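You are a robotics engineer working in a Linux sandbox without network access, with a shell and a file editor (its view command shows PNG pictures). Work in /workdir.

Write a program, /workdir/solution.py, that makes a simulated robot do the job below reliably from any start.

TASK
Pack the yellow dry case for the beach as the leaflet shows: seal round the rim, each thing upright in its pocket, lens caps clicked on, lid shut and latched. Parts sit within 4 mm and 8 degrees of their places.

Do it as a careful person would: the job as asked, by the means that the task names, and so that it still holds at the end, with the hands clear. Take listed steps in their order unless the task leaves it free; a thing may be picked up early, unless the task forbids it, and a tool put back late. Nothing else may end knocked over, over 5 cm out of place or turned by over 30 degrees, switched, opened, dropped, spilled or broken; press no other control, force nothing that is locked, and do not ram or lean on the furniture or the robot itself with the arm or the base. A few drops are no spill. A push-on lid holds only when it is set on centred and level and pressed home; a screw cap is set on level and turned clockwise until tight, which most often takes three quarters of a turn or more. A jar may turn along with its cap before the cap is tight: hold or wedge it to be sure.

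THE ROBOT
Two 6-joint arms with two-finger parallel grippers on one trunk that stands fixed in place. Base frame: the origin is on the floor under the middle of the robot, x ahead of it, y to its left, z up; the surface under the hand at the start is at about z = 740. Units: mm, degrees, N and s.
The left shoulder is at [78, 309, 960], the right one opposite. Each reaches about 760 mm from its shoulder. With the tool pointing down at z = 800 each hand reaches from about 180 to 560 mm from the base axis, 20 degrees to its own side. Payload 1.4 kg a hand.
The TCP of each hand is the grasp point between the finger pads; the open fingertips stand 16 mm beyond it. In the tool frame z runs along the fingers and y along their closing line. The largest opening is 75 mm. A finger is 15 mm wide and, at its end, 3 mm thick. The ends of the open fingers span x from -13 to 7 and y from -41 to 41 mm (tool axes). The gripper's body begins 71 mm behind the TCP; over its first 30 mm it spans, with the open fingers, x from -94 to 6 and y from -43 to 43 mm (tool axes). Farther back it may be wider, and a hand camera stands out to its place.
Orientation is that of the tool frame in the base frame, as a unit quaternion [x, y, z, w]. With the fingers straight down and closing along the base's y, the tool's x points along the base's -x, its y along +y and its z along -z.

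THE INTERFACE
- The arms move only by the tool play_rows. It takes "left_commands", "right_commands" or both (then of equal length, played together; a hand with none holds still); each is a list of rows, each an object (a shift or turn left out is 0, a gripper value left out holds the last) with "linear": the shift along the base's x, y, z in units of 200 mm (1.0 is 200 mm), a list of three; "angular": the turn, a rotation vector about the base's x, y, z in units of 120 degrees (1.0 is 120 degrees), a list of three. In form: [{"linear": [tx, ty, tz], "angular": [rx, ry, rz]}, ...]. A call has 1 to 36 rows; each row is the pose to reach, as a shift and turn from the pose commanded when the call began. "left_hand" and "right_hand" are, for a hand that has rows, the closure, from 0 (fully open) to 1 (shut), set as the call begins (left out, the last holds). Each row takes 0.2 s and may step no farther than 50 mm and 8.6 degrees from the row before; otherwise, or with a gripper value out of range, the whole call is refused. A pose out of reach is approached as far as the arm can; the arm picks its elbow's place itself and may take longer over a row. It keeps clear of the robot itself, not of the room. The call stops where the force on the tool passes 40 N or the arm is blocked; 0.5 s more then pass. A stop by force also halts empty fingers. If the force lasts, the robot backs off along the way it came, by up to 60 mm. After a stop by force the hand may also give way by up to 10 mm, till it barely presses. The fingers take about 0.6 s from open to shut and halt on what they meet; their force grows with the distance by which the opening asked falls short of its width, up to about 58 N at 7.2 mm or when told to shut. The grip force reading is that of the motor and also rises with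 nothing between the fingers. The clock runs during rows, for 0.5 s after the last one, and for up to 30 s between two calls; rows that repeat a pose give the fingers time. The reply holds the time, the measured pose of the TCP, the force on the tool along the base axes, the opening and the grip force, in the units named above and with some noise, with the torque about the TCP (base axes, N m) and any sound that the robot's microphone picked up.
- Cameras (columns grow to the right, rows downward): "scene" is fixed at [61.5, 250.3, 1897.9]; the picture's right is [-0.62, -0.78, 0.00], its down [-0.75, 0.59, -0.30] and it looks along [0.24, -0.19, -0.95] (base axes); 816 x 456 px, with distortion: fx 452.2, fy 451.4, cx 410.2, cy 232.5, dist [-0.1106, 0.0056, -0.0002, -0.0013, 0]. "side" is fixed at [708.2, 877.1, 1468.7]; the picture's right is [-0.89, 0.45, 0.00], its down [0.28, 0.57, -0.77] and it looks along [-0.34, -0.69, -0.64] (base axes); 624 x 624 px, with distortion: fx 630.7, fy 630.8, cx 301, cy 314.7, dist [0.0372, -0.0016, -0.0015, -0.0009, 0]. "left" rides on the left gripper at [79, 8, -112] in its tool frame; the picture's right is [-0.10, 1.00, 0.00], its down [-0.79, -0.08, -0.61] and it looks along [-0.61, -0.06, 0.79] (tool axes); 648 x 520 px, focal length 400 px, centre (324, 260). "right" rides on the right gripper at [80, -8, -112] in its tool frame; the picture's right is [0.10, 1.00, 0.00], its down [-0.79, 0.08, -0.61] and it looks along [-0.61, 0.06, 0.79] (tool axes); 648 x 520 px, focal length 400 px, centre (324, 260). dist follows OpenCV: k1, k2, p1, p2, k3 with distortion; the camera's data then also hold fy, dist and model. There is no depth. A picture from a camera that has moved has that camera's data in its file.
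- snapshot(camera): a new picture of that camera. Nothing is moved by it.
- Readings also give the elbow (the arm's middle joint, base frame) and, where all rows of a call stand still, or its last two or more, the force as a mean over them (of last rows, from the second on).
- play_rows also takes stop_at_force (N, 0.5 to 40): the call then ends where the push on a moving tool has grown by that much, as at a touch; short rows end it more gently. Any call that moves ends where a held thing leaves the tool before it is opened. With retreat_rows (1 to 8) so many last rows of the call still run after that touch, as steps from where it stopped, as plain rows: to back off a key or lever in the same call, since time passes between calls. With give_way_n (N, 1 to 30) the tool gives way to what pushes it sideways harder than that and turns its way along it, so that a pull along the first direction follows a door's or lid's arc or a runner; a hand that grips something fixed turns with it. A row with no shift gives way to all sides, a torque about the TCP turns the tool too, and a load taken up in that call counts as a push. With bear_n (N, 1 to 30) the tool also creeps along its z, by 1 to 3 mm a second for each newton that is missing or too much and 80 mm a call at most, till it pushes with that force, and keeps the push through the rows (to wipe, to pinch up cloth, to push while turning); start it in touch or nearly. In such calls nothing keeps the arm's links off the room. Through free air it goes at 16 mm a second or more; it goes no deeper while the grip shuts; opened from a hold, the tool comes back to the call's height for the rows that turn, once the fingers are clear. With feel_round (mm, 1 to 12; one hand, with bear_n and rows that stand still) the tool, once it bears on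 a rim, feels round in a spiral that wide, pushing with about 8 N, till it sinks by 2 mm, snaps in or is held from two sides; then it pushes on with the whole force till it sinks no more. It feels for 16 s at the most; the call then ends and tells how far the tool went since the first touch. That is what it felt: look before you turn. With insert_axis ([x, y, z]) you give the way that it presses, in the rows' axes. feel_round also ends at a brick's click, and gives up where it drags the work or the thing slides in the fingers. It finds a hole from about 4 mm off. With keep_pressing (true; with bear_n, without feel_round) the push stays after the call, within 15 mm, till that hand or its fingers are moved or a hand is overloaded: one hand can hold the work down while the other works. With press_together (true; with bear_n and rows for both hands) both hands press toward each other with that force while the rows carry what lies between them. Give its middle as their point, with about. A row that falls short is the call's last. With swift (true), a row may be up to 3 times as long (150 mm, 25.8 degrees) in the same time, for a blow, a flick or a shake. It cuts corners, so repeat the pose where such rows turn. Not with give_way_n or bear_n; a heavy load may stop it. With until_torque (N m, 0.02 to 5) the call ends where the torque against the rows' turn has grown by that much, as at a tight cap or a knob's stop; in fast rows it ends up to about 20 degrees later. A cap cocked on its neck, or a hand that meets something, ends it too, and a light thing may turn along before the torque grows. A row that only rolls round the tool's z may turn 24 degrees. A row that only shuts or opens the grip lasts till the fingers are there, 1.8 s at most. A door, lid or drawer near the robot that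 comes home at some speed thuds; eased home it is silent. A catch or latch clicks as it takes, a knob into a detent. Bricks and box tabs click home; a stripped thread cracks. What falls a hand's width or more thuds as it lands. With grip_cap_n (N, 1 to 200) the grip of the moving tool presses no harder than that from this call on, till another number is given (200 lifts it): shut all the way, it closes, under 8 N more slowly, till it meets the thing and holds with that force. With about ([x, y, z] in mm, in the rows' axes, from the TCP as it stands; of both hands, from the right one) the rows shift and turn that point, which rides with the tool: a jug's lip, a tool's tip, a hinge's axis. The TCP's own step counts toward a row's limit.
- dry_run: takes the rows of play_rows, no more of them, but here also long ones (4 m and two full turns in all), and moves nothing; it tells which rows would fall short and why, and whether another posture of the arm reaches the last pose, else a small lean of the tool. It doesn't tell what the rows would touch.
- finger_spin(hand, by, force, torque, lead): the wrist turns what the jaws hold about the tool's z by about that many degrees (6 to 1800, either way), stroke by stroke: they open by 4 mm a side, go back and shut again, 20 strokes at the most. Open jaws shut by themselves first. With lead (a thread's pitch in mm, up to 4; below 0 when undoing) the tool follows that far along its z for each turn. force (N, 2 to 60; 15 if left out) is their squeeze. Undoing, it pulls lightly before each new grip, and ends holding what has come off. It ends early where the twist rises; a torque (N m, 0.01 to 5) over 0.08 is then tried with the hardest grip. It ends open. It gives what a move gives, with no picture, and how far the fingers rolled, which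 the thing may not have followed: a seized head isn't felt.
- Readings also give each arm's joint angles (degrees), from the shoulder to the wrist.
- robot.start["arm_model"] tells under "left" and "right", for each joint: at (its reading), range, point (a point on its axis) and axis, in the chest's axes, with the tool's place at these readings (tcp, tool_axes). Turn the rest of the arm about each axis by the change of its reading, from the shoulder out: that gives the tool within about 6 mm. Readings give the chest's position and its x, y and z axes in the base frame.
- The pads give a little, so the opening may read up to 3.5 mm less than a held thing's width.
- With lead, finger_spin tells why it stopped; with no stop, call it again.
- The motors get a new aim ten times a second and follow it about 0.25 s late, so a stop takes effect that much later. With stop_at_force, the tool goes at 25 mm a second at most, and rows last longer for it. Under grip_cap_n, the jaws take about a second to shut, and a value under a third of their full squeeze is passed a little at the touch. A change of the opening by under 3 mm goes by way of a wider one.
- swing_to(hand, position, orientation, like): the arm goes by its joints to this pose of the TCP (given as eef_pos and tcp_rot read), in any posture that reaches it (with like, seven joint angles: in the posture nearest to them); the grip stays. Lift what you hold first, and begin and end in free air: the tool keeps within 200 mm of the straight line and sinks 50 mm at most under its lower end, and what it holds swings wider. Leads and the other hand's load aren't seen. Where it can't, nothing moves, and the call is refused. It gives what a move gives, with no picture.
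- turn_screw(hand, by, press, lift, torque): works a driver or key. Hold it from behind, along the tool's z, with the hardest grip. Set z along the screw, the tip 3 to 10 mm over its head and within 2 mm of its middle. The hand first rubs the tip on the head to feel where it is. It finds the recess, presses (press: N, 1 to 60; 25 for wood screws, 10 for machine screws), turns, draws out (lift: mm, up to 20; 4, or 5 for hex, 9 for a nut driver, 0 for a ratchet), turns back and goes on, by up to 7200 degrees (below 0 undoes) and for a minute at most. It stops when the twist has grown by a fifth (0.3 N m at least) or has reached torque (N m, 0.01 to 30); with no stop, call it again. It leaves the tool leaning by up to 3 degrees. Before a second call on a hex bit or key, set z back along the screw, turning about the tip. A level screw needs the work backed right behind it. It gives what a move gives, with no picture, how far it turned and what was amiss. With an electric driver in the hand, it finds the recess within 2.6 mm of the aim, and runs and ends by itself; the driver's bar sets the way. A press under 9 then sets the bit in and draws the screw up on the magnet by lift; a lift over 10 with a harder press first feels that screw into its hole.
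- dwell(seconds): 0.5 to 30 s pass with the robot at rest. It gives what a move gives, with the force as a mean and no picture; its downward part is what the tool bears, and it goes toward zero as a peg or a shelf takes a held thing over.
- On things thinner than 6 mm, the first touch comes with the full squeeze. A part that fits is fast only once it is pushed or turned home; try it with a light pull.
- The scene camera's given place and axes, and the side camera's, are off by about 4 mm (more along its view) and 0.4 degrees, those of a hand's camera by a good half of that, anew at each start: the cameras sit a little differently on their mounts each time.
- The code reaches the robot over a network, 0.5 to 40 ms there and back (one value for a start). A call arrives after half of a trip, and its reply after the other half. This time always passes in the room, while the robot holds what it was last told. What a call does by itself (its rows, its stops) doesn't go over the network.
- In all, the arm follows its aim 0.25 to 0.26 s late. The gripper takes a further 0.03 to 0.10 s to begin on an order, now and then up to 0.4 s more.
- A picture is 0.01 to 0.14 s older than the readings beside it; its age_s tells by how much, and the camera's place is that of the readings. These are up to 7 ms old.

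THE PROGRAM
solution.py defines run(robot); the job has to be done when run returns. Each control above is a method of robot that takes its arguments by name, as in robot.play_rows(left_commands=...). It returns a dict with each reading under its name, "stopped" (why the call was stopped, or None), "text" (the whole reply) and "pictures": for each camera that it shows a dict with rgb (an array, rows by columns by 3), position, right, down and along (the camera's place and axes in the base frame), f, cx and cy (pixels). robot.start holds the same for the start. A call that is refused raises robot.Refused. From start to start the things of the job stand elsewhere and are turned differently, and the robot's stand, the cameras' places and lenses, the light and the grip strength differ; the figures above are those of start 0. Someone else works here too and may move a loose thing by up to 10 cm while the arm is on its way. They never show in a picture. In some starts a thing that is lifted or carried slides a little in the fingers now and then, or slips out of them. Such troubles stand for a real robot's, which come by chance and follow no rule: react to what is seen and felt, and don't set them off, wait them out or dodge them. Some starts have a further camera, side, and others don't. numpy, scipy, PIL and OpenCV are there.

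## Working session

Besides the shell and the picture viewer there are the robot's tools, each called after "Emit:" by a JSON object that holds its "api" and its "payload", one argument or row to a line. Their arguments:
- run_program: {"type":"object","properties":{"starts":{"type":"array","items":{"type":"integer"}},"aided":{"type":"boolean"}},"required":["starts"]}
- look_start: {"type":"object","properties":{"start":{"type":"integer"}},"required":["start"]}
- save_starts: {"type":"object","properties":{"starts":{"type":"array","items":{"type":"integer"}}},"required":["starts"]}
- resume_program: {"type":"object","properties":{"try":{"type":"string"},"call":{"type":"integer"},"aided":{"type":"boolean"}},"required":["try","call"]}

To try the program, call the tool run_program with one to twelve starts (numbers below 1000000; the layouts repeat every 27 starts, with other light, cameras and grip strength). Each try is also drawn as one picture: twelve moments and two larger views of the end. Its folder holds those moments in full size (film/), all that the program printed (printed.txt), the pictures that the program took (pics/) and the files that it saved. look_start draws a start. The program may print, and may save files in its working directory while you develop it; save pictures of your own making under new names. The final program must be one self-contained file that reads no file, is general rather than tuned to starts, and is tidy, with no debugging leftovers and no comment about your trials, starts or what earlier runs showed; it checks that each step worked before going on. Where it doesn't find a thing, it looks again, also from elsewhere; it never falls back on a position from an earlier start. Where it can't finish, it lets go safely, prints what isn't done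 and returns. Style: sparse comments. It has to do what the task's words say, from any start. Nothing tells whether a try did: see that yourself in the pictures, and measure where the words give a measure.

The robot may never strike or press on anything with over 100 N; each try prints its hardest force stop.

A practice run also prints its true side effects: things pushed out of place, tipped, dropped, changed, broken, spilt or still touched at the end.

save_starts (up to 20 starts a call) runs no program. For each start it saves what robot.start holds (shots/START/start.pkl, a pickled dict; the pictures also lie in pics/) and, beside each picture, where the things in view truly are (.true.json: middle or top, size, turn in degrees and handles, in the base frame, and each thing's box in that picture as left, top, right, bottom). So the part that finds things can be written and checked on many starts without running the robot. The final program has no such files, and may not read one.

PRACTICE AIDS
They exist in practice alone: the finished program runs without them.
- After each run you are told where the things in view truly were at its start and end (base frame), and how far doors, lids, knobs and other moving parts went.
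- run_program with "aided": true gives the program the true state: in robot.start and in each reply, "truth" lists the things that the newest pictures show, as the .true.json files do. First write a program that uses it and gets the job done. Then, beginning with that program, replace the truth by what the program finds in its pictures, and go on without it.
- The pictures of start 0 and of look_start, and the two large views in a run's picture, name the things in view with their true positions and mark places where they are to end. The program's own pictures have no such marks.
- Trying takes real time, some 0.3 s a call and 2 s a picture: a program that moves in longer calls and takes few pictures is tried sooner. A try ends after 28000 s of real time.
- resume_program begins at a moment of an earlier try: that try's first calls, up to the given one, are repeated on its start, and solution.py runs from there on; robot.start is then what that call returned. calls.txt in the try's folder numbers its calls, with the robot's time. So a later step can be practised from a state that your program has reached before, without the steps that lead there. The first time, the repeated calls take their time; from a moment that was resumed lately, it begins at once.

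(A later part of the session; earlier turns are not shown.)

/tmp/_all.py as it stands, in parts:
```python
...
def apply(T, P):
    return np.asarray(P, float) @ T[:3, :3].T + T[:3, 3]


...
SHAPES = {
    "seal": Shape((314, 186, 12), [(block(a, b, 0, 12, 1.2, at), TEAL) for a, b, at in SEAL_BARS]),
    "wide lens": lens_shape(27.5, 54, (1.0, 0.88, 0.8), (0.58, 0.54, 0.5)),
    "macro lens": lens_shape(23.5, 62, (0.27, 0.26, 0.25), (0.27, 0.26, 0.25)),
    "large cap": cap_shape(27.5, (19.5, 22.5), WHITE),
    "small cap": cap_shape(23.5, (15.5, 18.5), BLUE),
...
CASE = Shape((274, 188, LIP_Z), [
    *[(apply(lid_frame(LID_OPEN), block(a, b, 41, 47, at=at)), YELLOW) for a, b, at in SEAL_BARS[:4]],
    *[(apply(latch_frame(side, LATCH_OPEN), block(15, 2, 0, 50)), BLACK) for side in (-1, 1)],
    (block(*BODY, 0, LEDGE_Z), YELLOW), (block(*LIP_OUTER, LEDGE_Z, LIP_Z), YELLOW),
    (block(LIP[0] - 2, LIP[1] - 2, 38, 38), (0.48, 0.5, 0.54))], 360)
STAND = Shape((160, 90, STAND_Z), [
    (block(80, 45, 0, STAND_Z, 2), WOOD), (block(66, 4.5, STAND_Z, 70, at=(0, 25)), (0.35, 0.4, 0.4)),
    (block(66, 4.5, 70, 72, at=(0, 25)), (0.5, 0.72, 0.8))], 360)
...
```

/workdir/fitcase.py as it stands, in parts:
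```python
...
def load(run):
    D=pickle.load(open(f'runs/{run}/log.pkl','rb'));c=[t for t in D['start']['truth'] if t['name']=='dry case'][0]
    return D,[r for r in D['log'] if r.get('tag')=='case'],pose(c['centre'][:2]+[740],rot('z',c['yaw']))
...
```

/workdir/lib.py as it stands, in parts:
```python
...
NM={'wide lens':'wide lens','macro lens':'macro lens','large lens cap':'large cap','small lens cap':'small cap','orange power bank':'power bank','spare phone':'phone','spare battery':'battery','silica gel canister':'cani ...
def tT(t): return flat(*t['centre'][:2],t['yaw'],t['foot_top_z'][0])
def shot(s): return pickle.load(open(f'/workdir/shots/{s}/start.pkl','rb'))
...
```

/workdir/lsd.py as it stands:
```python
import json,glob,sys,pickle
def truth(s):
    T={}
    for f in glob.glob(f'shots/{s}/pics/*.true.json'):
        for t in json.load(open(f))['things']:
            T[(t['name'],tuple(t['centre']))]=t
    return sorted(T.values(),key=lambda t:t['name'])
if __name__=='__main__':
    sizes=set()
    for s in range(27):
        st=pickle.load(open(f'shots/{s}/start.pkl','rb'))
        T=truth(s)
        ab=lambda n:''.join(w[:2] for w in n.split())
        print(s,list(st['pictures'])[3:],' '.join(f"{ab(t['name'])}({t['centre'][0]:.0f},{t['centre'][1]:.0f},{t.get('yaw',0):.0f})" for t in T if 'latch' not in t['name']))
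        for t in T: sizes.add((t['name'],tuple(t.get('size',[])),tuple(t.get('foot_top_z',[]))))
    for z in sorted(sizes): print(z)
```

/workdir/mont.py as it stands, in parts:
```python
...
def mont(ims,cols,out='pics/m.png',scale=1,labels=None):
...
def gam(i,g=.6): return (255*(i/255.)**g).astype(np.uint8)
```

```bash
cd /workdir && cat src/d_vision.py; cat dev/rec.py lib.py mont.py pm.py
```

```text
# ---------------------------------------------------------------- seeing

def nominal_mount(hand):
    s = SIGN[hand]
    T = shift(79.7, -7.8 * s, -111.9)
    axes = [[0.0974 * s, -0.787, -0.6092], [0.9952, 0.077 * s, 0.0597 * s], [0, -0.6121, 0.7908]]
    T[:3, :3] = Rotation.from_matrix(axes).as_matrix()
    return T


def camera_pose(picture):
    T = shift(*picture["position"])
    T[:3, :3] = Rotation.from_matrix(np.array([picture[k] for k in ("right", "down", "along")]).T).as_matrix()
    return T


TONES = np.array([[1 / 3, 1 / 3, 1 / 3], [1.6, -1.6, 0], [0, -1.6, 1.6]], np.float32)


def finger_planes(opening, grow):
    pieces = []
    for side in (-1, 1):
        for pair in zip(FINGER, FINGER[1:]):
            points = [(x, side * (opening / 2 + y), z) for z, edge, t in pair for x in (edge, 6) for y in (0, t)]
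            pieces.append(ConvexHull(points).equations - [0, 0, 0, grow])
    return pieces + [ConvexHull(block(52, 26 + opening / 2, -75, -52, at=(-44, 0))).equations,
                     ConvexHull(block(52, 45, -120, -62, at=(-44, 0))).equations]


def solid_planes(solid, grow=2.0):
    a = np.arange(0, 360, 30 if solid.is_round else 90) * RAD
    normals = np.vstack([np.c_[np.cos(a), np.sin(a), 0 * a], [(0, 0, 1), (0, 0, -1)]])
    reach = norm(normals * solid.half, axis=1) + grow
    return np.c_[normals, -reach] @ inv(solid.T)


def hidden(points, eye, bodies):
    """Which points lie behind one of the convex bodies, each given by its planes."""
    out = np.zeros(len(points), bool)
    for planes in bodies:
        rate = planes[:, :3] @ (points - eye).T
        t = -(planes @ np.r_[eye, 1])[:, None] / np.where(abs(rate) < 1e-9, 1e-9, rate)
        out |= np.where(rate < -1e-9, t, 0).max(0) < np.where(rate < -1e-9, 1, np.minimum(t, 1)).min(0)
    return out


class View:
    """A picture, balanced on the table's grey, with the camera's pose as best known."""

    def __init__(self, picture, T, mount=None, opening=0.0):
        self.picture, self.T, self.mount = picture, T, mount
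        rgb = picture["rgb"].astype(np.float32)
        self.size = np.array(rgb.shape[1::-1])
        self.fingers = [] if mount is None else [planes @ mount for planes in finger_planes(opening, 1.5)]
        self.image = rgb / self.grey(rgb, opening)
        self.tones = self.image @ TONES.T - np.float32([1, 0, 0])
        self.slopes = {}

    def grey(self, rgb, opening):
        if self.mount is None:
            x, y = np.mgrid[330:800:12, -400:650:12].reshape(2, -1)
            seed = pixels = self.sample(rgb, self.project(np.c_[x, y, TABLE_Z + 0 * x]))
        else:
            spots = [(6, s * (opening / 2 + 4), z) for s in (-1, 1) for z in range(-45, -15)]
            seed = self.sample(rgb, self.project(apply(self.T @ inv(self.mount), spots)))
            pixels = rgb[:260:4, ::4].reshape(-1, 3)
        grey = np.median(seed, 0) + 1
        for width in (0.12, 0.07, 0.05):
            tint = np.log((pixels + 1) / grey)
            off = abs(tint - tint.mean(1)[:, None]).max(1)
            neutral = pixels[off <= max(width, np.percentile(off, 10))]
            level = neutral.sum(1)
            grey = np.median(neutral[level >= np.percentile(level, 35)], 0) + 1
        return grey

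    @staticmethod
    def sample(image, uv, method=cv2.INTER_LINEAR):
        grid = uv.astype(np.float32).reshape(len(uv), -1, 2)
        out = cv2.remap(image, grid, None, method, borderMode=cv2.BORDER_REPLICATE)
        return out.reshape(uv.shape[:-1] + image.shape[2:])

    @property
    def eye(self):
        return self.T[:3, 3]

    def project(self, points):
        p = self.picture
        P = (np.asarray(points, float) - self.eye) @ self.T[:3, :3]
        depth = np.maximum(P[..., 2], 5)
        x, y = P[..., 0] / depth, P[..., 1] / depth
        if "dist" in p:
            k1, k2, p1, p2, k3 = p["dist"]
            r = np.minimum(x * x + y * y, 2.5)
            d = 1 + r * (k1 + r * (k2 + r * k3))
            x, y = x * d + 2 * p1 * x * y + p2 * (r + 2 * x * x), y * d + p1 * (r + 2 * y * y) + 2 * p2 * x * y
        return np.stack([x * p["f"] + p["cx"], y * p.get("fy", p["f"]) + p["cy"]], -1) - 0.5

    def sees(self, points, solids=()):
        uv = self.project(points)
        seen = ((uv > 4) & (uv < self.size - 5)).all(1)
        back = inv(self.T)
        bodies = [planes @ back for planes in self.fingers] + [solid_planes(s) for s in solids]
        seen[seen] = ~hidden(points[seen], self.eye, bodies)
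        return seen

    def slope(self, blur):
        if blur not in self.slopes:
            soft = cv2.GaussianBlur(self.tones, (0, 0), blur)
            self.slopes[blur] = [cv2.Sobel(soft, -1, *order, scale=0.31 * blur) for order in ((1, 0), (0, 1))]
        return self.slopes[blur]


def facing_parts(shape, T, eye):
    local_eye = apply(inv(T), eye)
    return [(apply(T, points), colour) for points, colour, side in shape.parts
            if side is None or (local_eye - points[0]) @ side > 0]


def search(view, shape, centre, radius, yaws, grain, rest=None, z=TABLE_Z, solids=(), ground=GREY):
    """Matches the painted shape against the picture, laid flat; gives (score, pose), best first."""
    rest = np.eye(4) if rest is None else rest
    level = z + 0.8 * max(apply(rest, block(*shape.size[:2] / 2, 0, shape.height))[:, 2])
    eye = view.eye

    def laid(points):
        return (eye[:2] + (points - eye)[:, :2] * ((eye[2] - level) / (eye[2] - points[:, 2:])) - centre) / grain

    drawings = [[(laid(points), colour) for points, colour in facing_parts(shape, flat(*centre, yaw, z) @ rest, eye)]
                for yaw in yaws]
    every = np.vstack([points for drawing in drawings for points, _ in drawing])
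    low, high = np.floor(every.min(0)).astype(int) - 5, np.ceil(every.max(0)).astype(int) + 6
    if (high - low).max() > 400:
        return []
    n = int(radius / grain) + 1
    x, y = np.meshgrid(np.arange(low[0] - n, high[0] + n), np.arange(low[1] - n, high[1] + n))
    grid = np.dstack([x * grain + centre[0], y * grain + centre[1], level + 0 * x])
    sparse = grid[::2, ::2]
    seen = view.sees(sparse.reshape(-1, 3), solids).reshape(sparse.shape[:2]).astype(np.float32)
    seen = cv2.resize(seen, x.shape[::-1], interpolation=cv2.INTER_NEAREST)
    base = TONES @ ground - [1, 0, 0]
    picture = (view.sample(view.tones, view.project(grid)) - base.astype(np.float32)) * seen[..., None]
    picture = cv2.GaussianBlur(picture, (0, 0), 0.7)
    power, light = (picture ** 2).sum(2), picture[..., 0].copy()

    def match(a, b):
        return cv2.matchTemplate(a, b, cv2.TM_CCORR)

    scores = []
    for drawing in drawings:
        canvas = np.zeros((*(3 * (high - low))[::-1], 4), np.float32)
        for points, colour in drawing:
            hull = cv2.convexHull(np.round(((points - low) * 3 + 1) * 8).astype(np.int32))
            cv2.fillConvexPoly(canvas, hull, [*(TONES @ (colour - ground)).tolist(), 1.0], shift=3)
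        canvas = cv2.resize(canvas, tuple(high - low), interpolation=cv2.INTER_AREA)
        window = cv2.dilate((canvas[..., 3] > 0).astype(np.float32), np.ones((7, 7)))
        model = cv2.GaussianBlur(canvas[..., :3].copy(), (0, 0), 1.0)
        model[..., 0] -= model[..., 0].sum() / window.sum() * 0.7
        model *= window[..., None]
        own = (model ** 2).sum(2)
        mean = match(light, window) / window.sum()
        shown = match(seen, own)
        common = match(picture, model) - 0.7 * mean * model[..., 0].sum()
        spread = match(power, window) - 0.91 * mean ** 2 * window.sum()
        scores.append(2 * common / (spread + 0.75 * shown + 0.25 * own.sum()))
    best, which = np.max(scores, 0), np.argmax(scores, 0)
    peaks = np.argwhere((best >= cv2.dilate(best, np.ones((7, 7)))) & (best > 0.25))
    found = [(float(best[i, j]), flat(centre[0] + (j - n) * grain, centre[1] + (i - n) * grain, yaws[which[i, j]], z)
              @ rest) for i, j in peaks]
    return sorted(found, key=lambda f: -f[0])[:6]


def yaws_for(shape, grain):
    step = np.clip(4.5 * grain / shape.size[:2].max() / RAD, 3, 20)
    return np.linspace(0, shape.turn, int(shape.turn / step) + 1, endpoint=False)


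def sweep(view, shape, low, high, grain, cell, yaws=None, **options):
    """Searches a rectangle of the table, cell by cell, as perspective changes the shape's look."""
    yaws = yaws_for(shape, grain) if yaws is None else yaws
    low, span = np.array(low, float), np.subtract(high, low)
    count = np.ceil(span / cell).astype(int)
    found = [f for index in np.ndindex(*count)
             for f in search(view, shape, low + (np.array(index) + 0.5) * span / count, (span / count).max() / 2 + grain,
                             yaws, grain, **options)]
    kept = []
    for score, T in sorted(found, key=lambda f: -f[0]):
        if (T[:2, 3] > low).all() and (T[:2, 3] < high).all() and all(norm(T[:2, 3] - K[:2, 3]) > 22 for _, K in kept):
            kept.append((score, T))
    return kept


# An edge sample is a row of: point, tangent, outward direction, change of colour going outward.

def outline(view, shape, T, ground=GREY, spacing=4.0):
    """Edge samples, in the shape's frame, along the visible borders of its painted parts."""
    hulls = []
    for points, colour in facing_parts(shape, T, view.eye):
        uv = view.project(points)
        order = cv2.convexHull(uv.astype(np.float32), returnPoints=False)[:, 0]
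        step = np.roll(uv[order], -1, 0) - uv[order]
        length = norm(step, axis=1) + 1e-9
        hulls.append((points[order], uv[order], step[:, ::-1] * [1, -1] / length[:, None], length, colour))
    rows = [np.zeros((0, 12))]
    for k, (points, uv, normal, length, colour) in enumerate(hulls):
        if len(points) < 3:
            continue
        ends = np.cumsum(length)
        along = np.arange(spacing / 2, ends[-1], max(spacing, ends[-1] / 250))
        i = np.searchsorted(ends, along)
        tangent = np.roll(points, -1, 0)[i] - points[i]
        P = points[i] + tangent * (1 - (ends[i] - along) / length[i])[:, None]
        spot = view.project(P)
        beyond, keep = np.tile(np.array(ground, float), (len(P), 1)), np.ones(len(P), bool)
        for j, (_, other, other_normal, _, other_colour) in enumerate(hulls):
            probe = spot + normal[i] * (1.5 if j < k else -1.5)
            inside = ((probe @ other_normal.T - (other * other_normal).sum(1)) < 0).all(1)
            if j < k:
                beyond[inside] = other_colour
            elif j > k:
                keep &= ~inside
        keep &= abs(beyond - colour).max(1) > 0.01
        outward = normal[i] @ view.T[:3, :2].T
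        tangent /= norm(tangent, axis=1)[:, None] + 1e-9
        rows.append(np.c_[apply(inv(T), P), tangent @ T[:3, :3], outward @ T[:3, :3], beyond - colour][keep])
    return np.vstack(rows)


def rectangle_edges(at, half, z, change, spacing=3.0, corner=1.5):
    rows = []
    for axis, side in itertools.product((0, 1), (-1, 1)):
        out, along = side * np.eye(3)[axis], np.eye(3)[1 - axis]
        span = max(half[1 - axis] - corner, 0)
        rows += [[*(np.r_[at, z] + out * half[axis] + along * t), *along, *out, *change]
                 for t in np.linspace(-span, span, int(2 * span / spacing) + 1)]
    return np.array(rows)


def circle_edges(at, r, z, change, spacing=3.0):
    return np.array([[at[0] + r * np.cos(a), at[1] + r * np.sin(a), z, -np.sin(a), np.cos(a), 0,
                      np.cos(a), np.sin(a), 0, *change] for a in np.arange(0, 2 * np.pi, spacing / r)])


def pocket_edges(name, x, y, z, change):
    shape = SHAPES[name]
    half = shape.size[:2] / 2 + (0.6 if name == "card" else 0.87)
    return circle_edges((x, y), half[0], z, change) if shape.is_round else rectangle_edges((x, y), half, z, change)


def case_edges(eye, filled, sealed):
    """Edge samples of the open case as seen from a point in its frame."""
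    def crossing(E, z):
        return E[:, :2] + (eye - E[:, :3])[:, :2] * ((z - E[:, 2:3]) / (eye[2] - E[:, 2:3]))

    def over_lip(E):
        return (abs(crossing(E, LIP_Z)) < np.subtract(LIP, 2)).all(1)

    def facing(E):
        return ((eye - E[:, :3]) * E[:, 6:9]).sum(1) / (eye[2] - E[:, 2])

    def plain(E):
        return (E[:, 7] < 0.5) & (abs(abs(E[:, 0]) - LATCH_X) > 32)

    rows = []
    for place in POCKETS:
        if place not in filled:
            name, x, y, floor = place
            E = pocket_edges(name, x, y, FOAM_Z, np.subtract(FOAM, POCKET_DARK) * [1.1, 0.95, 0.85])
            rows.append(E[over_lip(E)])
            E = pocket_edges(name, x, y, floor + 0.3, np.subtract(POCKET_DARK, POCKET_FLOOR))[::2]
            off = (crossing(E, FOAM_Z) - (x, y)) / np.maximum(SHAPES[name].size[:2] / 2 - 2, 1e-3)
            rows.append(E[over_lip(E) & (norm(off, 2 if SHAPES[name].is_round else np.inf, axis=1) < 1)])
    E = rectangle_edges((0, 0), LIP, LIP_Z, np.subtract(YELLOW, FOAM), 5, 10)
    rows.append(E[facing(E) > 0.03])
    E = rectangle_edges((0, 0), LIP, FOAM_Z, np.subtract(YELLOW, FOAM), 5, 10)
    rows.append(E[(facing(E) < -0.2) & over_lip(E)])
    E = rectangle_edges((0, 0), BODY, 0.9, np.subtract(FOAM, YELLOW), 7, 16)
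    rows.append(E[(facing(E) > 0.1) & plain(E) & ((abs(E[:, 1]) > 45) | (not sealed))])
    if sealed:
        E = rectangle_edges((0, 0), np.subtract(LIP_OUTER, 0.3), LIP_Z, np.subtract(TEAL, YELLOW), 5, 12)
        rows.append(E[facing(E) < -0.05])
    else:
        E = rectangle_edges((0, 0), BODY, LEDGE_Z - 0.6, np.subtract(GREY, YELLOW), 7, 16)
        rows.append(E[(facing(E) < -0.03) & (facing(E) > -0.45) & plain(E)])
    return np.vstack(rows)


class Sight:
    """Edge samples as one view shows them, and how they move with the pose's free terms."""

    def __init__(self, view, edges, T, pivot, basis):
        self.view = view
        P = apply(T, edges[:, :3])
        self.uv = view.project(P)
        tangent, outward = (view.project(P + 0.1 * edges[:, k:k + 3] @ T[:3, :3].T) - self.uv for k in (3, 6))
        self.tangent = tangent / (norm(tangent, axis=1)[:, None] + 1e-12)
        self.normal = self.tangent[:, ::-1] * [1, -1]
        self.normal *= np.where((self.normal * outward).sum(1) < 0, -1, 1)[:, None]
        change = edges[:, 9:] @ TONES.T
        self.contrast = norm(change, axis=1)
        self.change = (change / self.contrast[:, None]).astype(np.float32)
        self.flow = np.stack([view.project(apply(pivot @ exp6(b * 1e-3) @ inv(pivot), P)) - self.uv
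                              for b in basis], -1) * 1e3
        self.rate = (self.flow * self.normal[..., None]).sum(1)

    def support(self, trials, blur):
        """How well the picture's slopes agree with the edges, for each trial step."""
        pick = slice(None, None, len(self.uv) // 110 + 1)
        uv = self.uv[pick, None] + (self.flow[pick] @ trials.T).transpose(0, 2, 1)
        gx, gy = ((View.sample(g, uv, cv2.INTER_NEAREST) @ self.change[pick, :, None])[..., 0]
                  for g in self.view.slope(blur))
        across = gx * self.normal[pick, :1] + gy * self.normal[pick, 1:]
        return (across * abs(across) / (gx * gx + gy * gy + 0.02)).clip(-0.2).sum(0)

    def measure(self, reach):
        """Offset of the likeliest edge along each normal, and its weight."""
        k = np.arange(-reach - 1.5, reach + 1.51, 0.5)
        line = self.uv[:, None] + k[:, None] * self.normal[:, None]
        profile = sum(View.sample(self.view.tones, line + a * self.tangent[:, None], cv2.INTER_CUBIC)
                      for a in (-1.2, 0, 1.2)) / 3
        slope = ((profile[:, 4:] - profile[:, :-4]) @ self.change[..., None])[..., 0]
        before, at, after, k = slope[:, :-2], slope[:, 1:-1], slope[:, 2:], k[3:-3]
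        peak = np.maximum(at, 0) * (at > before) * (at >= after)
        best = np.arange(len(peak)), (np.sqrt(peak) * np.exp(-0.5 * (k / reach) ** 2)).argmax(1)
        fine = np.clip((before - after)[best] / ((before - 2 * at + after)[best] - 1e-6), -1, 1) / 4
        return k[best[1]] + fine, np.clip(peak[best] / (0.05 + 0.18 * self.contrast) - 0.15, 0, 1)


class Fit:
    """Fits a pose to edges in one or more views.

    Each source is (view, frame, edges); the model stands at frame @ T, and edges(view, frame @ T)
    gives its visible samples. T may shift and turn in the pivot's frame with the given spreads.
    """

    def __init__(self, sources, T, spread, pivot=None):
        self.sources, self.start, self.pivot = sources, T, T if pivot is None else pivot
        self.basis = np.diag(np.array(spread, float))
        self.T, self.quality, self.count, self.step, self.information = T, 0.0, 0, np.zeros(6), np.eye(6)
        sights = self.sights(self.step)
        if sum(len(s.uv) for s in sights) < 12:
            return
        results = [self.polish(step) for step in self.explore(sights)]
        _, self.quality, self.count, self.step, self.information = max(results, key=lambda r: r[0])
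        self.T = self.pose(self.step)

    def pose(self, step):
        return self.pivot @ exp6(step @ self.basis) @ inv(self.pivot) @ self.start

    @property
    def covariance(self):
        return self.basis @ inv(self.information) @ self.basis

    def sights(self, step):
        T = self.pose(step)
        pivot = T @ inv(self.start) @ self.pivot
        seen = [(view, edges(view, frame @ T), frame) for view, frame, edges in self.sources]
        return [Sight(view, E, frame @ T, frame @ pivot, self.basis) for view, E, frame in seen if len(E)]

    def explore(self, sights):
        """Random search from coarse to fine; gives up to three different promising steps."""
        rng = np.random.default_rng(0)
        rate = np.vstack([s.rate for s in sights])
        metric = rate.T @ rate / len(rate)
        reach = np.sqrt(np.trace(metric))
        trials = np.vstack([np.zeros(6), rng.normal(size=(4000 if reach > 8 else 1200, 6)) * 1.15])
        for blur in (6.0, 4.0, 2.5, 2.5, 1.5, 1.5):
            if blur > max(reach / 2.5, 1.5):
                continue
            score = sum(s.support(trials, blur) for s in sights) - 0.25 * (trials ** 2).sum(1)
            elite = []
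            for step in trials[np.argsort(-score)[:150]]:
                if len(elite) < 8 and all((step - e) @ metric @ (step - e) > blur ** 2 for e in elite):
                    elite.append(step)
            scatter = np.linalg.cholesky(inv(metric / (0.45 * blur) ** 2 + 2 * np.eye(6)))
            trials = np.vstack([elite, np.repeat(elite, 150, 0) + rng.normal(size=(150 * len(elite), 6)) @ scatter.T])
        return elite[:3]

    def polish(self, step):
        result = (-np.inf, 0.0, 0, step, np.eye(6))
        for reach in (6, 4, 3):
            sights = self.sights(step)
            if not sights:
                break
            rate = np.vstack([s.rate for s in sights])
            offset, weight = np.hstack([s.measure(reach) for s in sights])
            move = np.zeros(6)
            for scale in (0.6, 0.45, 0.3, 0.3):
                w = 0.7 * weight / (1 + ((offset - rate @ move) / (scale * reach)) ** 2) ** 2
                information = rate.T @ (rate * w[:, None]) + np.eye(6)
                move = np.linalg.solve(information, rate.T @ (w * offset) - step)
            step = step + move
            agree = weight * np.exp(-0.5 * (offset - rate @ move) ** 2)
            result = (agree.sum() - 0.3 * len(agree) - 0.4 * step @ step, agree.mean(), len(agree), step, information)
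        return result


def shape_source(view, shape, solids=(), frame=None, ground=GREY):
    def edges(view, T):
        E = outline(view, shape, T, ground)
        return E[view.sees(apply(T, E[:, :3]), solids)]
    return view, np.eye(4) if frame is None else frame, edges


def case_source(view, filled=(), sealed=False, solids=()):
    def edges(view, T):
        E = case_edges(apply(inv(T), view.eye), filled, sealed)
        return E[view.sees(apply(T, E[:, :3]), solids)]
    return view, np.eye(4), edges


import pickle as _pk, time as _tm, traceback as _tb
class Rec:
    """records calls"""
    def __init__(s,robot):
        s._r=robot; s.start=robot.start; s.Refused=robot.Refused; s.log=[]; s.n=0
    def __getattr__(s,name):
        def f(**k):
            s.n+=1
            try: r=getattr(s._r,name)(**k)
            except s.Refused as e: s.log.append(dict(n=s.n,call=name,args=k,refused=str(e))); raise
            s.log.append(dict(n=s.n,call=name,args=k,reply={a:(b if a!='pictures' else {c:{x:y for x,y in p.items() if x!='rgb'} for c,p in b.items()}) for a,b in r.items()}))
            return r
        return f
    def note(s,tag,**k): s.log.append(dict(n=s.n,tag=tag,**k))
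def run(robot):
    global REC
    REC=Rec(robot); t=_tm.process_time()
    try: main(REC)
    except Exception: _tb.print_exc(limit=-4,file=__import__('sys').stdout)
    finally: _pk.dump(dict(start=robot.start,log=REC.log,cpu=_tm.process_time()-t),open('log.pkl','wb'))
import glob,pickle,time,sys,json
_src=''.join(open(f).read() for f in sorted(glob.glob('/workdir/src/*.py')))
open('/tmp/_all.py','w').write(_src)
exec(compile(_src,'/tmp/_all.py','exec'))
from mont import *
from lsd import truth
np.set_printoptions(precision=2,suppress=True,linewidth=170)
NM={'wide lens':'wide lens','macro lens':'macro lens','large lens cap':'large cap','small lens cap':'small cap','orange power bank':'power bank','spare phone':'phone','spare battery':'battery','silica gel canister':'canister','pocket card reader':'card reader','camera card':'card','case seal':'seal','dry case':'case','slotted block':'stand'}
def tT(t): return flat(*t['centre'][:2],t['yaw'],t['foot_top_z'][0])
def shot(s): return pickle.load(open(f'/workdir/shots/{s}/start.pkl','rb'))
def drawfit(f,k=0,size=330,pad=14):
    v=f.sources[k][0];ss=[s for s in f.sights(f.step) if s.view is v]
    if not ss: return cv2.resize(gam(v.picture['rgb']),(size,size))
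    s=ss[0];o,w=s.measure(3);lo,hi=s.uv.min(0)-pad,s.uv.max(0)+pad;z=size/(hi-lo).max();c=(lo+hi)/2
    A=np.array([[-z,0,size/2+z*c[0]],[0,-z,size/2+z*c[1]]]);im=cv2.warpAffine(gam(v.picture['rgb'],.65),A,(size,size),flags=cv2.INTER_CUBIC)
    for u,e,ww in zip(s.uv@A[:,:2].T+A[:,2],o,w): cv2.circle(im,tuple((u*8).round().astype(int)),6,(0,255,0) if abs(e)<.8 and ww>.3 else (255,0,0),-1,cv2.LINE_AA,3)
    return im
def loadrun(name):
    d=sorted(glob.glob(f'/workdir/runs/{name}*'))[-1];D=pickle.load(open(d+'/log.pkl','rb'));D['dir']=d;D['calls']={e['n']:e for e in D['log'] if 'call' in e}
    return D
def getpic(D,n):
    if 'files' not in D:
        F=sorted((f for f in glob.glob(D['dir']+'/pics/*.png') if not f.split('/')[-1].startswith('000_')),key=lambda f:int(f.split('/')[-1].split('_')[0]))
        N=[k for k,e in D['calls'].items() if e.get('reply',{}).get('pictures')];D['files']=dict(zip(N[::-1],F[::-1]))
    c,p=list(D['calls'][n]['reply']['pictures'].items())[0]
    return dict(p,rgb=cv2.imread(D['files'][n])[:,:,::-1].copy())
import cv2,numpy as np
def mont(ims,cols,out='pics/m.png',scale=1,labels=None):
    ims=[np.ascontiguousarray(i) for i in ims]
    if scale!=1: ims=[cv2.resize(i,None,fx=scale,fy=scale,interpolation=cv2.INTER_AREA if scale<1 else cv2.INTER_CUBIC) for i in ims]
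    h=max(i.shape[0] for i in ims); w=max(i.shape[1] for i in ims)
    M=np.zeros((h*((len(ims)+cols-1)//cols),w*cols,3),np.uint8)
    for k,i in enumerate(ims):
        y,x=k//cols*h,k%cols*w; M[y:y+i.shape[0],x:x+i.shape[1]]=i
        cv2.putText(M,str(labels[k] if labels is not None else k),(x+4,y+18),0,.6,(0,255,0),2)
    cv2.imwrite(out,M[:,:,::-1])
def gam(i,g=.6): return (255*(i/255.)**g).astype(np.uint8)
from lib import *
d=sorted(glob.glob(f'runs/{sys.argv[1]}*'))[-1]
F=[f for f in sorted(glob.glob(d+'/pics/*.png')) if '/000_' not in f][-int(sys.argv[2]):]
mont([gam(cv2.imread(f)[:,:,::-1]) [::-1,::-1] if 'side' not in f else cv2.resize(gam(cv2.imread(f)[100:420,50:450,::-1]),(648,520)) for f in F],3,scale=.75)
```

View /workdir/start0/pics/000_scene.png

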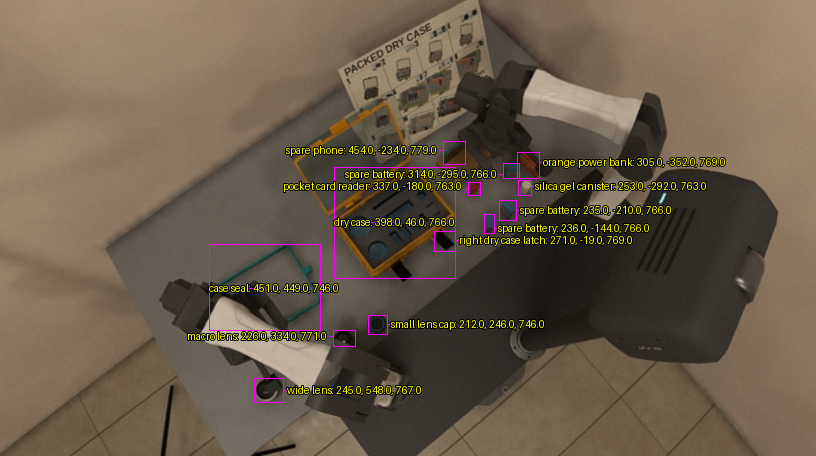

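View /workdir/start0/pics/000_side.png

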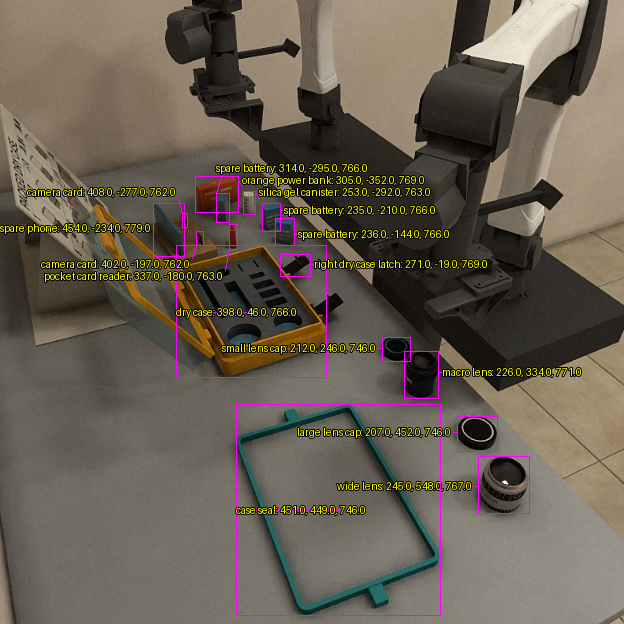

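```bash
cd /workdir && cat dev/e2.py lsd.py feas.py; python3 -c "
from lib import *
for t in truth(0): print(t)
"
```

```text
def main(robot):
    state=dict(robot.start);A={h:Arm(robot,h,state) for h in HANDS}
    A['left'].errors=np.array([.9,.42,1.18,-1.03,-.96,-1.17,0,0,0]);A['right'].errors=np.array([-.78,.59,.68,.08,.05,4.71,0,0,0])
    a=A['right'];l=A['left'];C=flat(398,46,-91.3)
    out=open('o.txt','w')
    def rep(tag,a,st=None):
        ex=[x for x in state['text'].split('\n') if not x.startswith(('left_','right_','chest','t:')) and 'joints allow' not in x]
        print(tag,'cmd-read',gap(a.read,a.command)[:3].round(1),'case',apply(inv(C),a.pose[:3,3]).round(1),'F',a.force,a.opening,ex,[(t['name'][-14:],t['now']) for t in state['truth'] if 'now' in t],file=out,flush=True)
    a.travel(C@tool((0,-70,100),90),[],0)
    a.move(C@tool((0,-70,51),90))
    a.move(C@tool((0,-102,51),90),pace=2);rep('pull case',a)
    a.move(C@tool((0,-70,51),90));a.move(C@tool((0,-70,130),90))
    a.move(tool((365,-237,860),0));a.move(tool((365,-237,761),0));a.move(tool((398,-237,761),0),pace=2);rep('push stand',a);print(a.pose[:3,3],file=out)
    a.move(tool((365,-237,765),0));a.move(tool((365,-237,900),0));
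    a.travel(C@tool((190,-40,110),170,35),[],75);a.look()
    def at(ang,z,y=-92): return C@lid_frame(ang)@shift(-105,y,z)
    def G(ang,z): return at(ang,z)@rot(1,25)
    for g in (122,100,80,60): print(ik('left',G(g,48)),ik('left',G(g,48)@rot(2,180)),file=out)
    K=np.eye(4) if l.slack(G(122,48))>l.slack(G(122,48)@rot(2,180)) else rot(2,180)
    l.travel(G(122,0)@K,[],30);l.look();l.move(G(122,48)@K,pace=5);l.grip(0,8,grip_cap_n=15);rep('grip',l)
    for ang in (115,108,100,92,84,76,68):
        l.move(G(ang,48)@K,pace=6);rep('lid',l)
    a.look()
    l.grip(30,8);rep('open',l);robot.snapshot(camera='side')
    l.move(G(68,0)@K,pace=4);rep('back',l);l.grip(30,8);rep('open',l);a.look()
    l.travel(tool((300,300,1000),0,20),[]);robot.snapshot(camera='side')
import json,glob,sys,pickle
def truth(s):
    T={}
    for f in glob.glob(f'shots/{s}/pics/*.true.json'):
        for t in json.load(open(f))['things']:
            T[(t['name'],tuple(t['centre']))]=t
    return sorted(T.values(),key=lambda t:t['name'])
if __name__=='__main__':
    sizes=set()
    for s in range(27):
        st=pickle.load(open(f'shots/{s}/start.pkl','rb'))
        T=truth(s)
        ab=lambda n:''.join(w[:2] for w in n.split())
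        print(s,list(st['pictures'])[3:],' '.join(f"{ab(t['name'])}({t['centre'][0]:.0f},{t['centre'][1]:.0f},{t.get('yaw',0):.0f})" for t in T if 'latch' not in t['name']))
        for t in T: sizes.add((t['name'],tuple(t.get('size',[])),tuple(t.get('foot_top_z',[]))))
    for z in sorted(sizes): print(z)
for f in ('a_geom','c_plan'): exec(open(f'src/{f}.py').read())
from lsd import truth
import pickle
st=pickle.load(open('shots/0/start.pkl','rb'))
T=shift(*st['left_eef_pos']);T[:3,:3]=Rotation.from_quat(st['left_tcp_rot']).as_matrix();print(ik('left',T),abs(fk('left',ik('left',T))-T).max())
q=np.array([20,30,70,40,-30,50.]);print(ik('left',fk('left',q)))
PK={'wide lens':[(-84,39)],'macro lens':[(-84,-41)],'large lens cap':[(-84,39)],'small lens cap':[(-84,-41)],'orange power bank':[(16,11)],'spare phone':[(38,55)],'spare battery':[(-27,-44),(2,-44),(31,-44)],'silica gel canister':[(98,11)],'pocket card reader':[(62,-44)],'camera card':[(98,-24),(98,-56)]}
Z={'large lens cap':51,'small lens cap':59,'camera card':15}
DP={'large lens cap':-6,'small lens cap':-6,'camera card':-3}
rnd=lambda n:'lens' in n or 'can' in n
for s in range(27):
    Tr=truth(s);c=[t for t in Tr if t['name']=='dry case'][0];C=flat(*c['centre'][:2],c['yaw'])
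    Lid=C@shift(0,101,48)@rot(0,-122)@shift(0,-101,-48)
    ph=[t for t in Tr if 'phone' in t['name']][0]
    S=[Solid(np.eye(4),(-999,-999,0),(1500,1500,740)),Solid(np.eye(4),(-200,-420,793),(161,420,853),margin=4),Solid(C,(-137,-94,0),(137,94,29)),Solid(Lid,(-137,-110,41),(137,94,84)),
       Solid(flat(*ph['centre'][:2],ph['yaw']),(-80,-70,0),(80,20,18))]+[Solid(C,(x-2,-86,0),(x+2,86,45)) for x in(-127,127)]+[Solid(C,(-129,y-2,0),(129,y+2,45)) for y in(-84,84)]
    it=[t for n in PK for t in Tr if t['name']==n]
    sol=lambda t,T:Solid(T,(-t['size'][0]/2,-t['size'][1]/2,0),(t['size'][0]/2,t['size'][1]/2,t['size'][2]),rnd(t['name']))
    for t in it: t['T']=flat(*t['centre'][:2],t['yaw'],t['foot_top_z'][0])
    out=[];used={}
    for t in it:
        n=t['name'];k=used[n]=used.get(n,-1)+1;G=C@shift(*PK[n][k],Z.get(n,5.5))
        O=S+[sol(u,u['T']) for u in it if u is not t]
        ok={}
        tilts=np.arange(-30,66,5)
        for h in HANDS:
          for face in ((0,90) if n in('spare battery','pocket card reader') else (0,)):
            w=t['size'][1 if face==0 else 0]
            for nm,B,op in (('p',t['T'],min(75,w+16)),('q',G,w+4)):
                ys=np.arange(0,360,15) if rnd(n) else [0,180]
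                P=np.array([B@tool((0,0,t['size'][2]-DP.get(n,3)),face+y,tl) for tl in tilts for y in ys])
                q=ik(h,P);g=(slack(q)>5)&(slack(ik(h,shift(z=45)@P))>5)
                g[g]=clearance(arm_balls(h,q[g],op),O)>1.5
                ok[h,face,nm]=g.reshape(len(tilts),-1)
        same=(lambda a,b:(a&b).any(1)) if 'phone' in n or n=='camera card' else (lambda a,b:a.any(1)&b.any(1))
        d=[(abs(tl),h[0]) for (h,f,nm) in ok if nm=='p' for tl in tilts[same(ok[h,f,'p'],ok[h,f,'q'])]]
        d2=[(abs(tl),h[0]) for (h,f,nm) in ok if nm=='p' for tl in tilts[ok[h,f,'p'].any(1)&ok[h,f,'q'].any(1)]]
        best=lambda w:''.join(f'{h[0]}{min(v)}' for h in HANDS for v in [[abs(tl) for (hh,f,nm) in ok if nm==w and hh==h for tl in tilts[ok[h,f,w].any(1)]]] if v)
        nm=n.split()[-1][:4]
        if not d: out.append(f"{nm}[{best('p')}>{best('q')}{' flip%d'%min(d2)[0] if d2 else ''}]")
        elif min(d)[0]>25: out.append(f'{nm}:{min(d)[1]}{min(d)[0]}')
        t['T']=G
    print(s,' '.join(out))
{'name': 'camera card', 'centre': [402.0, -197.0, 762.0], 'size': [24.0, 2.0, 32.0], 'yaw': -86.0, 'tilt': 0, 'foot_top_z': [746.0, 778.0]}
{'name': 'camera card', 'centre': [408.0, -277.0, 762.0], 'size': [24.0, 2.0, 32.0], 'yaw': -86.0, 'tilt': 0, 'foot_top_z': [746.0, 778.0]}
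{'name': 'case seal', 'centre': [451.0, 449.0, 746.0], 'size': [314.0, 186.0, 12.0], 'yaw': -96.0, 'tilt': 0, 'foot_top_z': [740.0, 752.0], 'box': [211, 143, 497, 297]}
{'name': 'dry case', 'centre': [398.0, 46.0, 766.0], 'size': [274.0, 211.0, 53.0], 'yaw': -91.0, 'tilt': 0, 'foot_top_z': [740.0, 792.0], 'box': [0, 105, 133, 300]}
{'name': 'large lens cap', 'centre': [207.0, 452.0, 746.0], 'size': [55.0, 55.0, 13.0], 'yaw': -17.0, 'tilt': 0, 'foot_top_z': [740.0, 753.0], 'box': [339, 0, 360, 2]}
{'name': 'macro lens', 'centre': [226.0, 334.0, 771.0], 'size': [47.0, 47.0, 62.0], 'yaw': 72.0, 'tilt': 0, 'foot_top_z': [740.0, 802.0], 'box': [149, 0, 233, 45]}
{'name': 'orange power bank', 'centre': [305.0, -352.0, 769.0], 'size': [94.0, 21.0, 58.0], 'yaw': -176.0, 'tilt': 0, 'foot_top_z': [740.0, 798.0]}
{'name': 'pocket card reader', 'centre': [337.0, -180.0, 763.0], 'size': [13.0, 26.0, 46.0], 'yaw': -18.0, 'tilt': 0, 'foot_top_z': [740.0, 786.0]}
{'name': 'right dry case latch', 'centre': [271.0, -19.0, 769.0], 'handles': [[253.0, -19.0, 777.0]], 'moves': 'turns', 'axis': [-0.02, -1.0, 0.0], 'pivot': [296.0, -20.0, 762.0], 'now': 65.0, 'shut_open': [0.0, 65.0]}
{'name': 'silica gel canister', 'centre': [253.0, -292.0, 763.0], 'size': [24.0, 24.0, 47.0], 'yaw': 80.0, 'tilt': 0, 'foot_top_z': [740.0, 787.0]}
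{'name': 'small lens cap', 'centre': [212.0, 246.0, 746.0], 'size': [47.0, 47.0, 13.0], 'yaw': 169.0, 'tilt': 0, 'foot_top_z': [740.0, 753.0], 'box': [61, 0, 122, 23]}
{'name': 'spare battery', 'centre': [236.0, -144.0, 766.0], 'size': [18.0, 36.0, 52.0], 'yaw': -131.0, 'tilt': 0, 'foot_top_z': [740.0, 792.0]}
{'name': 'spare battery', 'centre': [314.0, -295.0, 766.0], 'size': [18.0, 36.0, 52.0], 'yaw': -33.0, 'tilt': 0, 'foot_top_z': [740.0, 792.0]}
{'name': 'spare battery', 'centre': [235.0, -210.0, 766.0], 'size': [18.0, 36.0, 52.0], 'yaw': -91.0, 'tilt': 0, 'foot_top_z': [740.0, 792.0]}
{'name': 'spare phone', 'centre': [454.0, -234.0, 779.0], 'size': [132.0, 9.0, 66.0], 'yaw': -86.0, 'tilt': 0, 'foot_top_z': [746.0, 812.0]}
{'name': 'wide lens', 'centre': [245.0, 548.0, 767.0], 'size': [55.0, 55.0, 54.0], 'yaw': 92.0, 'tilt': 0, 'foot_top_z': [740.0, 794.0], 'box': [437, 0, 531, 59]}
```

```bash
cd /workdir && cat > lay.py <<'E'
from lib import *
def draw(s,k=.27):
    im=np.full((int(900*k),int(1500*k),3),255,np.uint8)
    px=lambda P:(np.c_[(850-P[:,1])*k,(880-P[:,0])*k]).round().astype(np.int32)
    cv2.fillPoly(im,[px(np.array([(-20,-420),(161,-420),(161,420),(-20,420)]))],(200,200,200))
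    for y in(-300,300): cv2.circle(im,tuple(px(np.array([(60,y)]))[0].tolist()),int(532*k),(150,150,255),1)
    for t in truth(s):
        if t['name'] not in NM: continue
        n=NM[t['name']];T=tT(t)
        sh=CASE if n=='case' else STAND if n=='stand' else SHAPES[n]
        for P,c,_ in sh.parts: cv2.fillPoly(im,[cv2.convexHull(px(apply(T,P)))],tuple((c*140).clip(0,255).tolist()))
    return im
if __name__=='__main__': mont([draw(s) for s in range(27)],4)
E
python3 lay.py
```

```text
(no output)
```

View /workdir/pics/m.png

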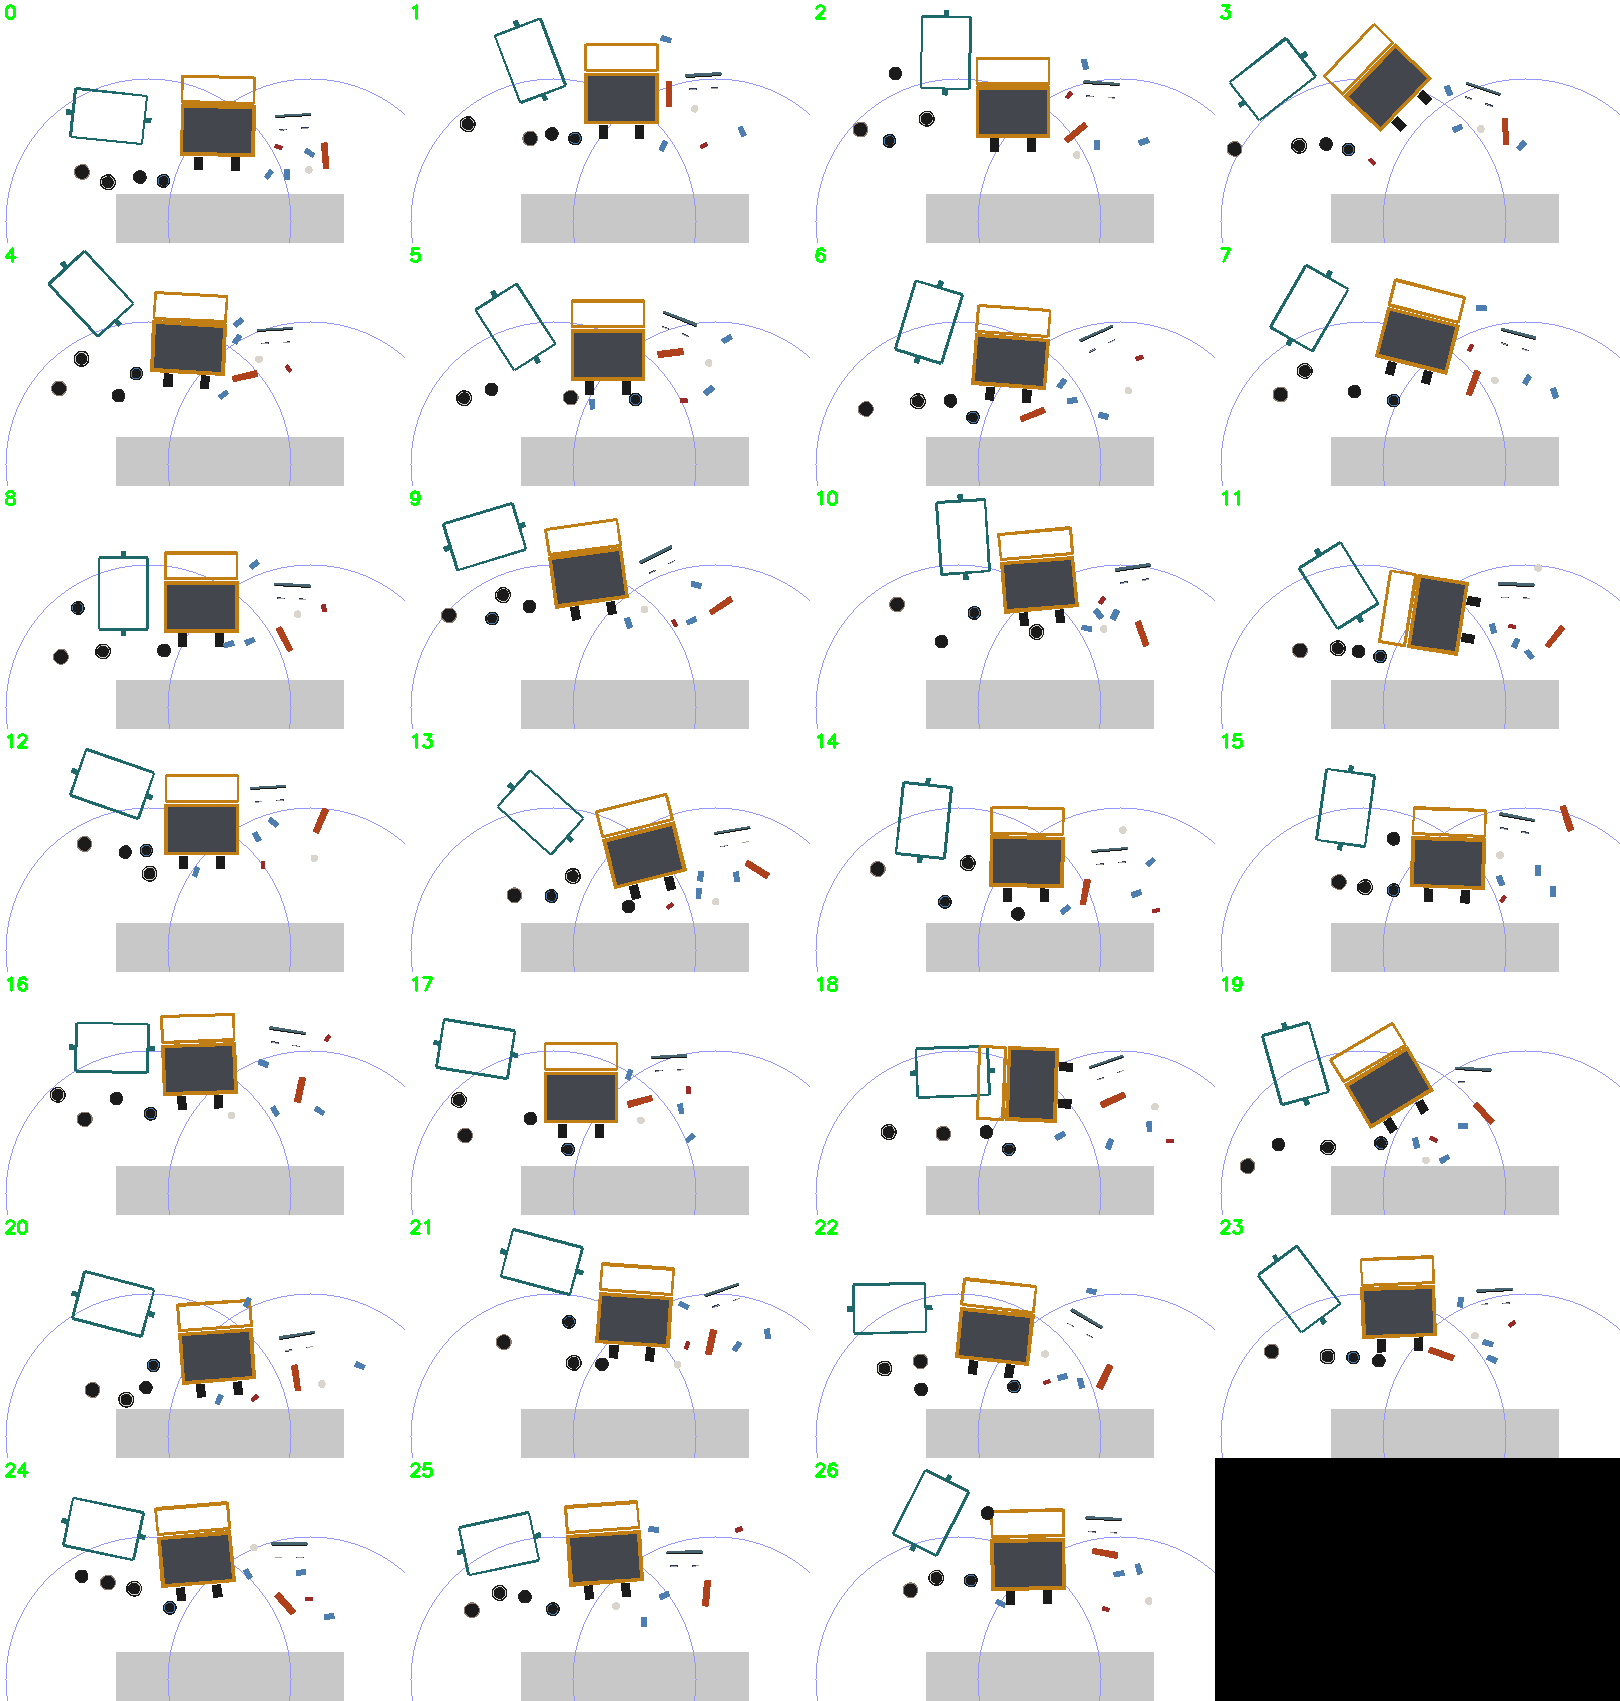

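```bash
cd /workdir && cat > t.py <<'E'
from lib import *
P=np.array([shot(s)['pictures']['scene']['position'] for s in range(27)]);print(P.round(0).tolist())
L=pickle.load(open('runs/004_start0/log.pkl','rb'));print(len(L),type(L[0]),[k for k in L[0]][:30])
ims=[]
for r in L:
    c,p=list(r['pictures'].items())[0];ims.append(gam(p['rgb'])[::-1,::-1][110:])
mont(ims[:16],4,scale=.6)
E
python3 t.py
```

```text
[[62.0, 250.0, 1898.0], [762.0, -239.0, 2313.0], [724.0, 112.0, 1969.0], [146.0, 38.0, 1968.0], [644.0, 184.0, 1970.0], [212.0, 53.0, 1960.0], [209.0, 42.0, 1935.0], [43.0, -89.0, 2276.0], [475.0, 165.0, 2320.0], [244.0, -28.0, 1970.0], [198.0, -275.0, 1923.0], [51.0, 83.0, 1973.0], [255.0, 296.0, 1874.0], [738.0, -128.0, 1925.0], [715.0, 13.0, 2274.0], [776.0, 46.0, 1871.0], [659.0, 237.0, 1962.0], [16.0, -114.0, 2253.0], [160.0, -47.0, 1934.0], [651.0, 315.0, 1962.0], [100.0, -307.0, 1893.0], [755.0, 64.0, 1910.0], [12.0, 18.0, 1482.0], [183.0, -83.0, 1906.0], [429.0, -41.0, 2306.0], [526.0, 83.0, 2002.0], [92.0, 267.0, 2261.0]]
16 <class 'dict'> ['stopped', 'text', 'taken', 'truth', 'pictures']
```

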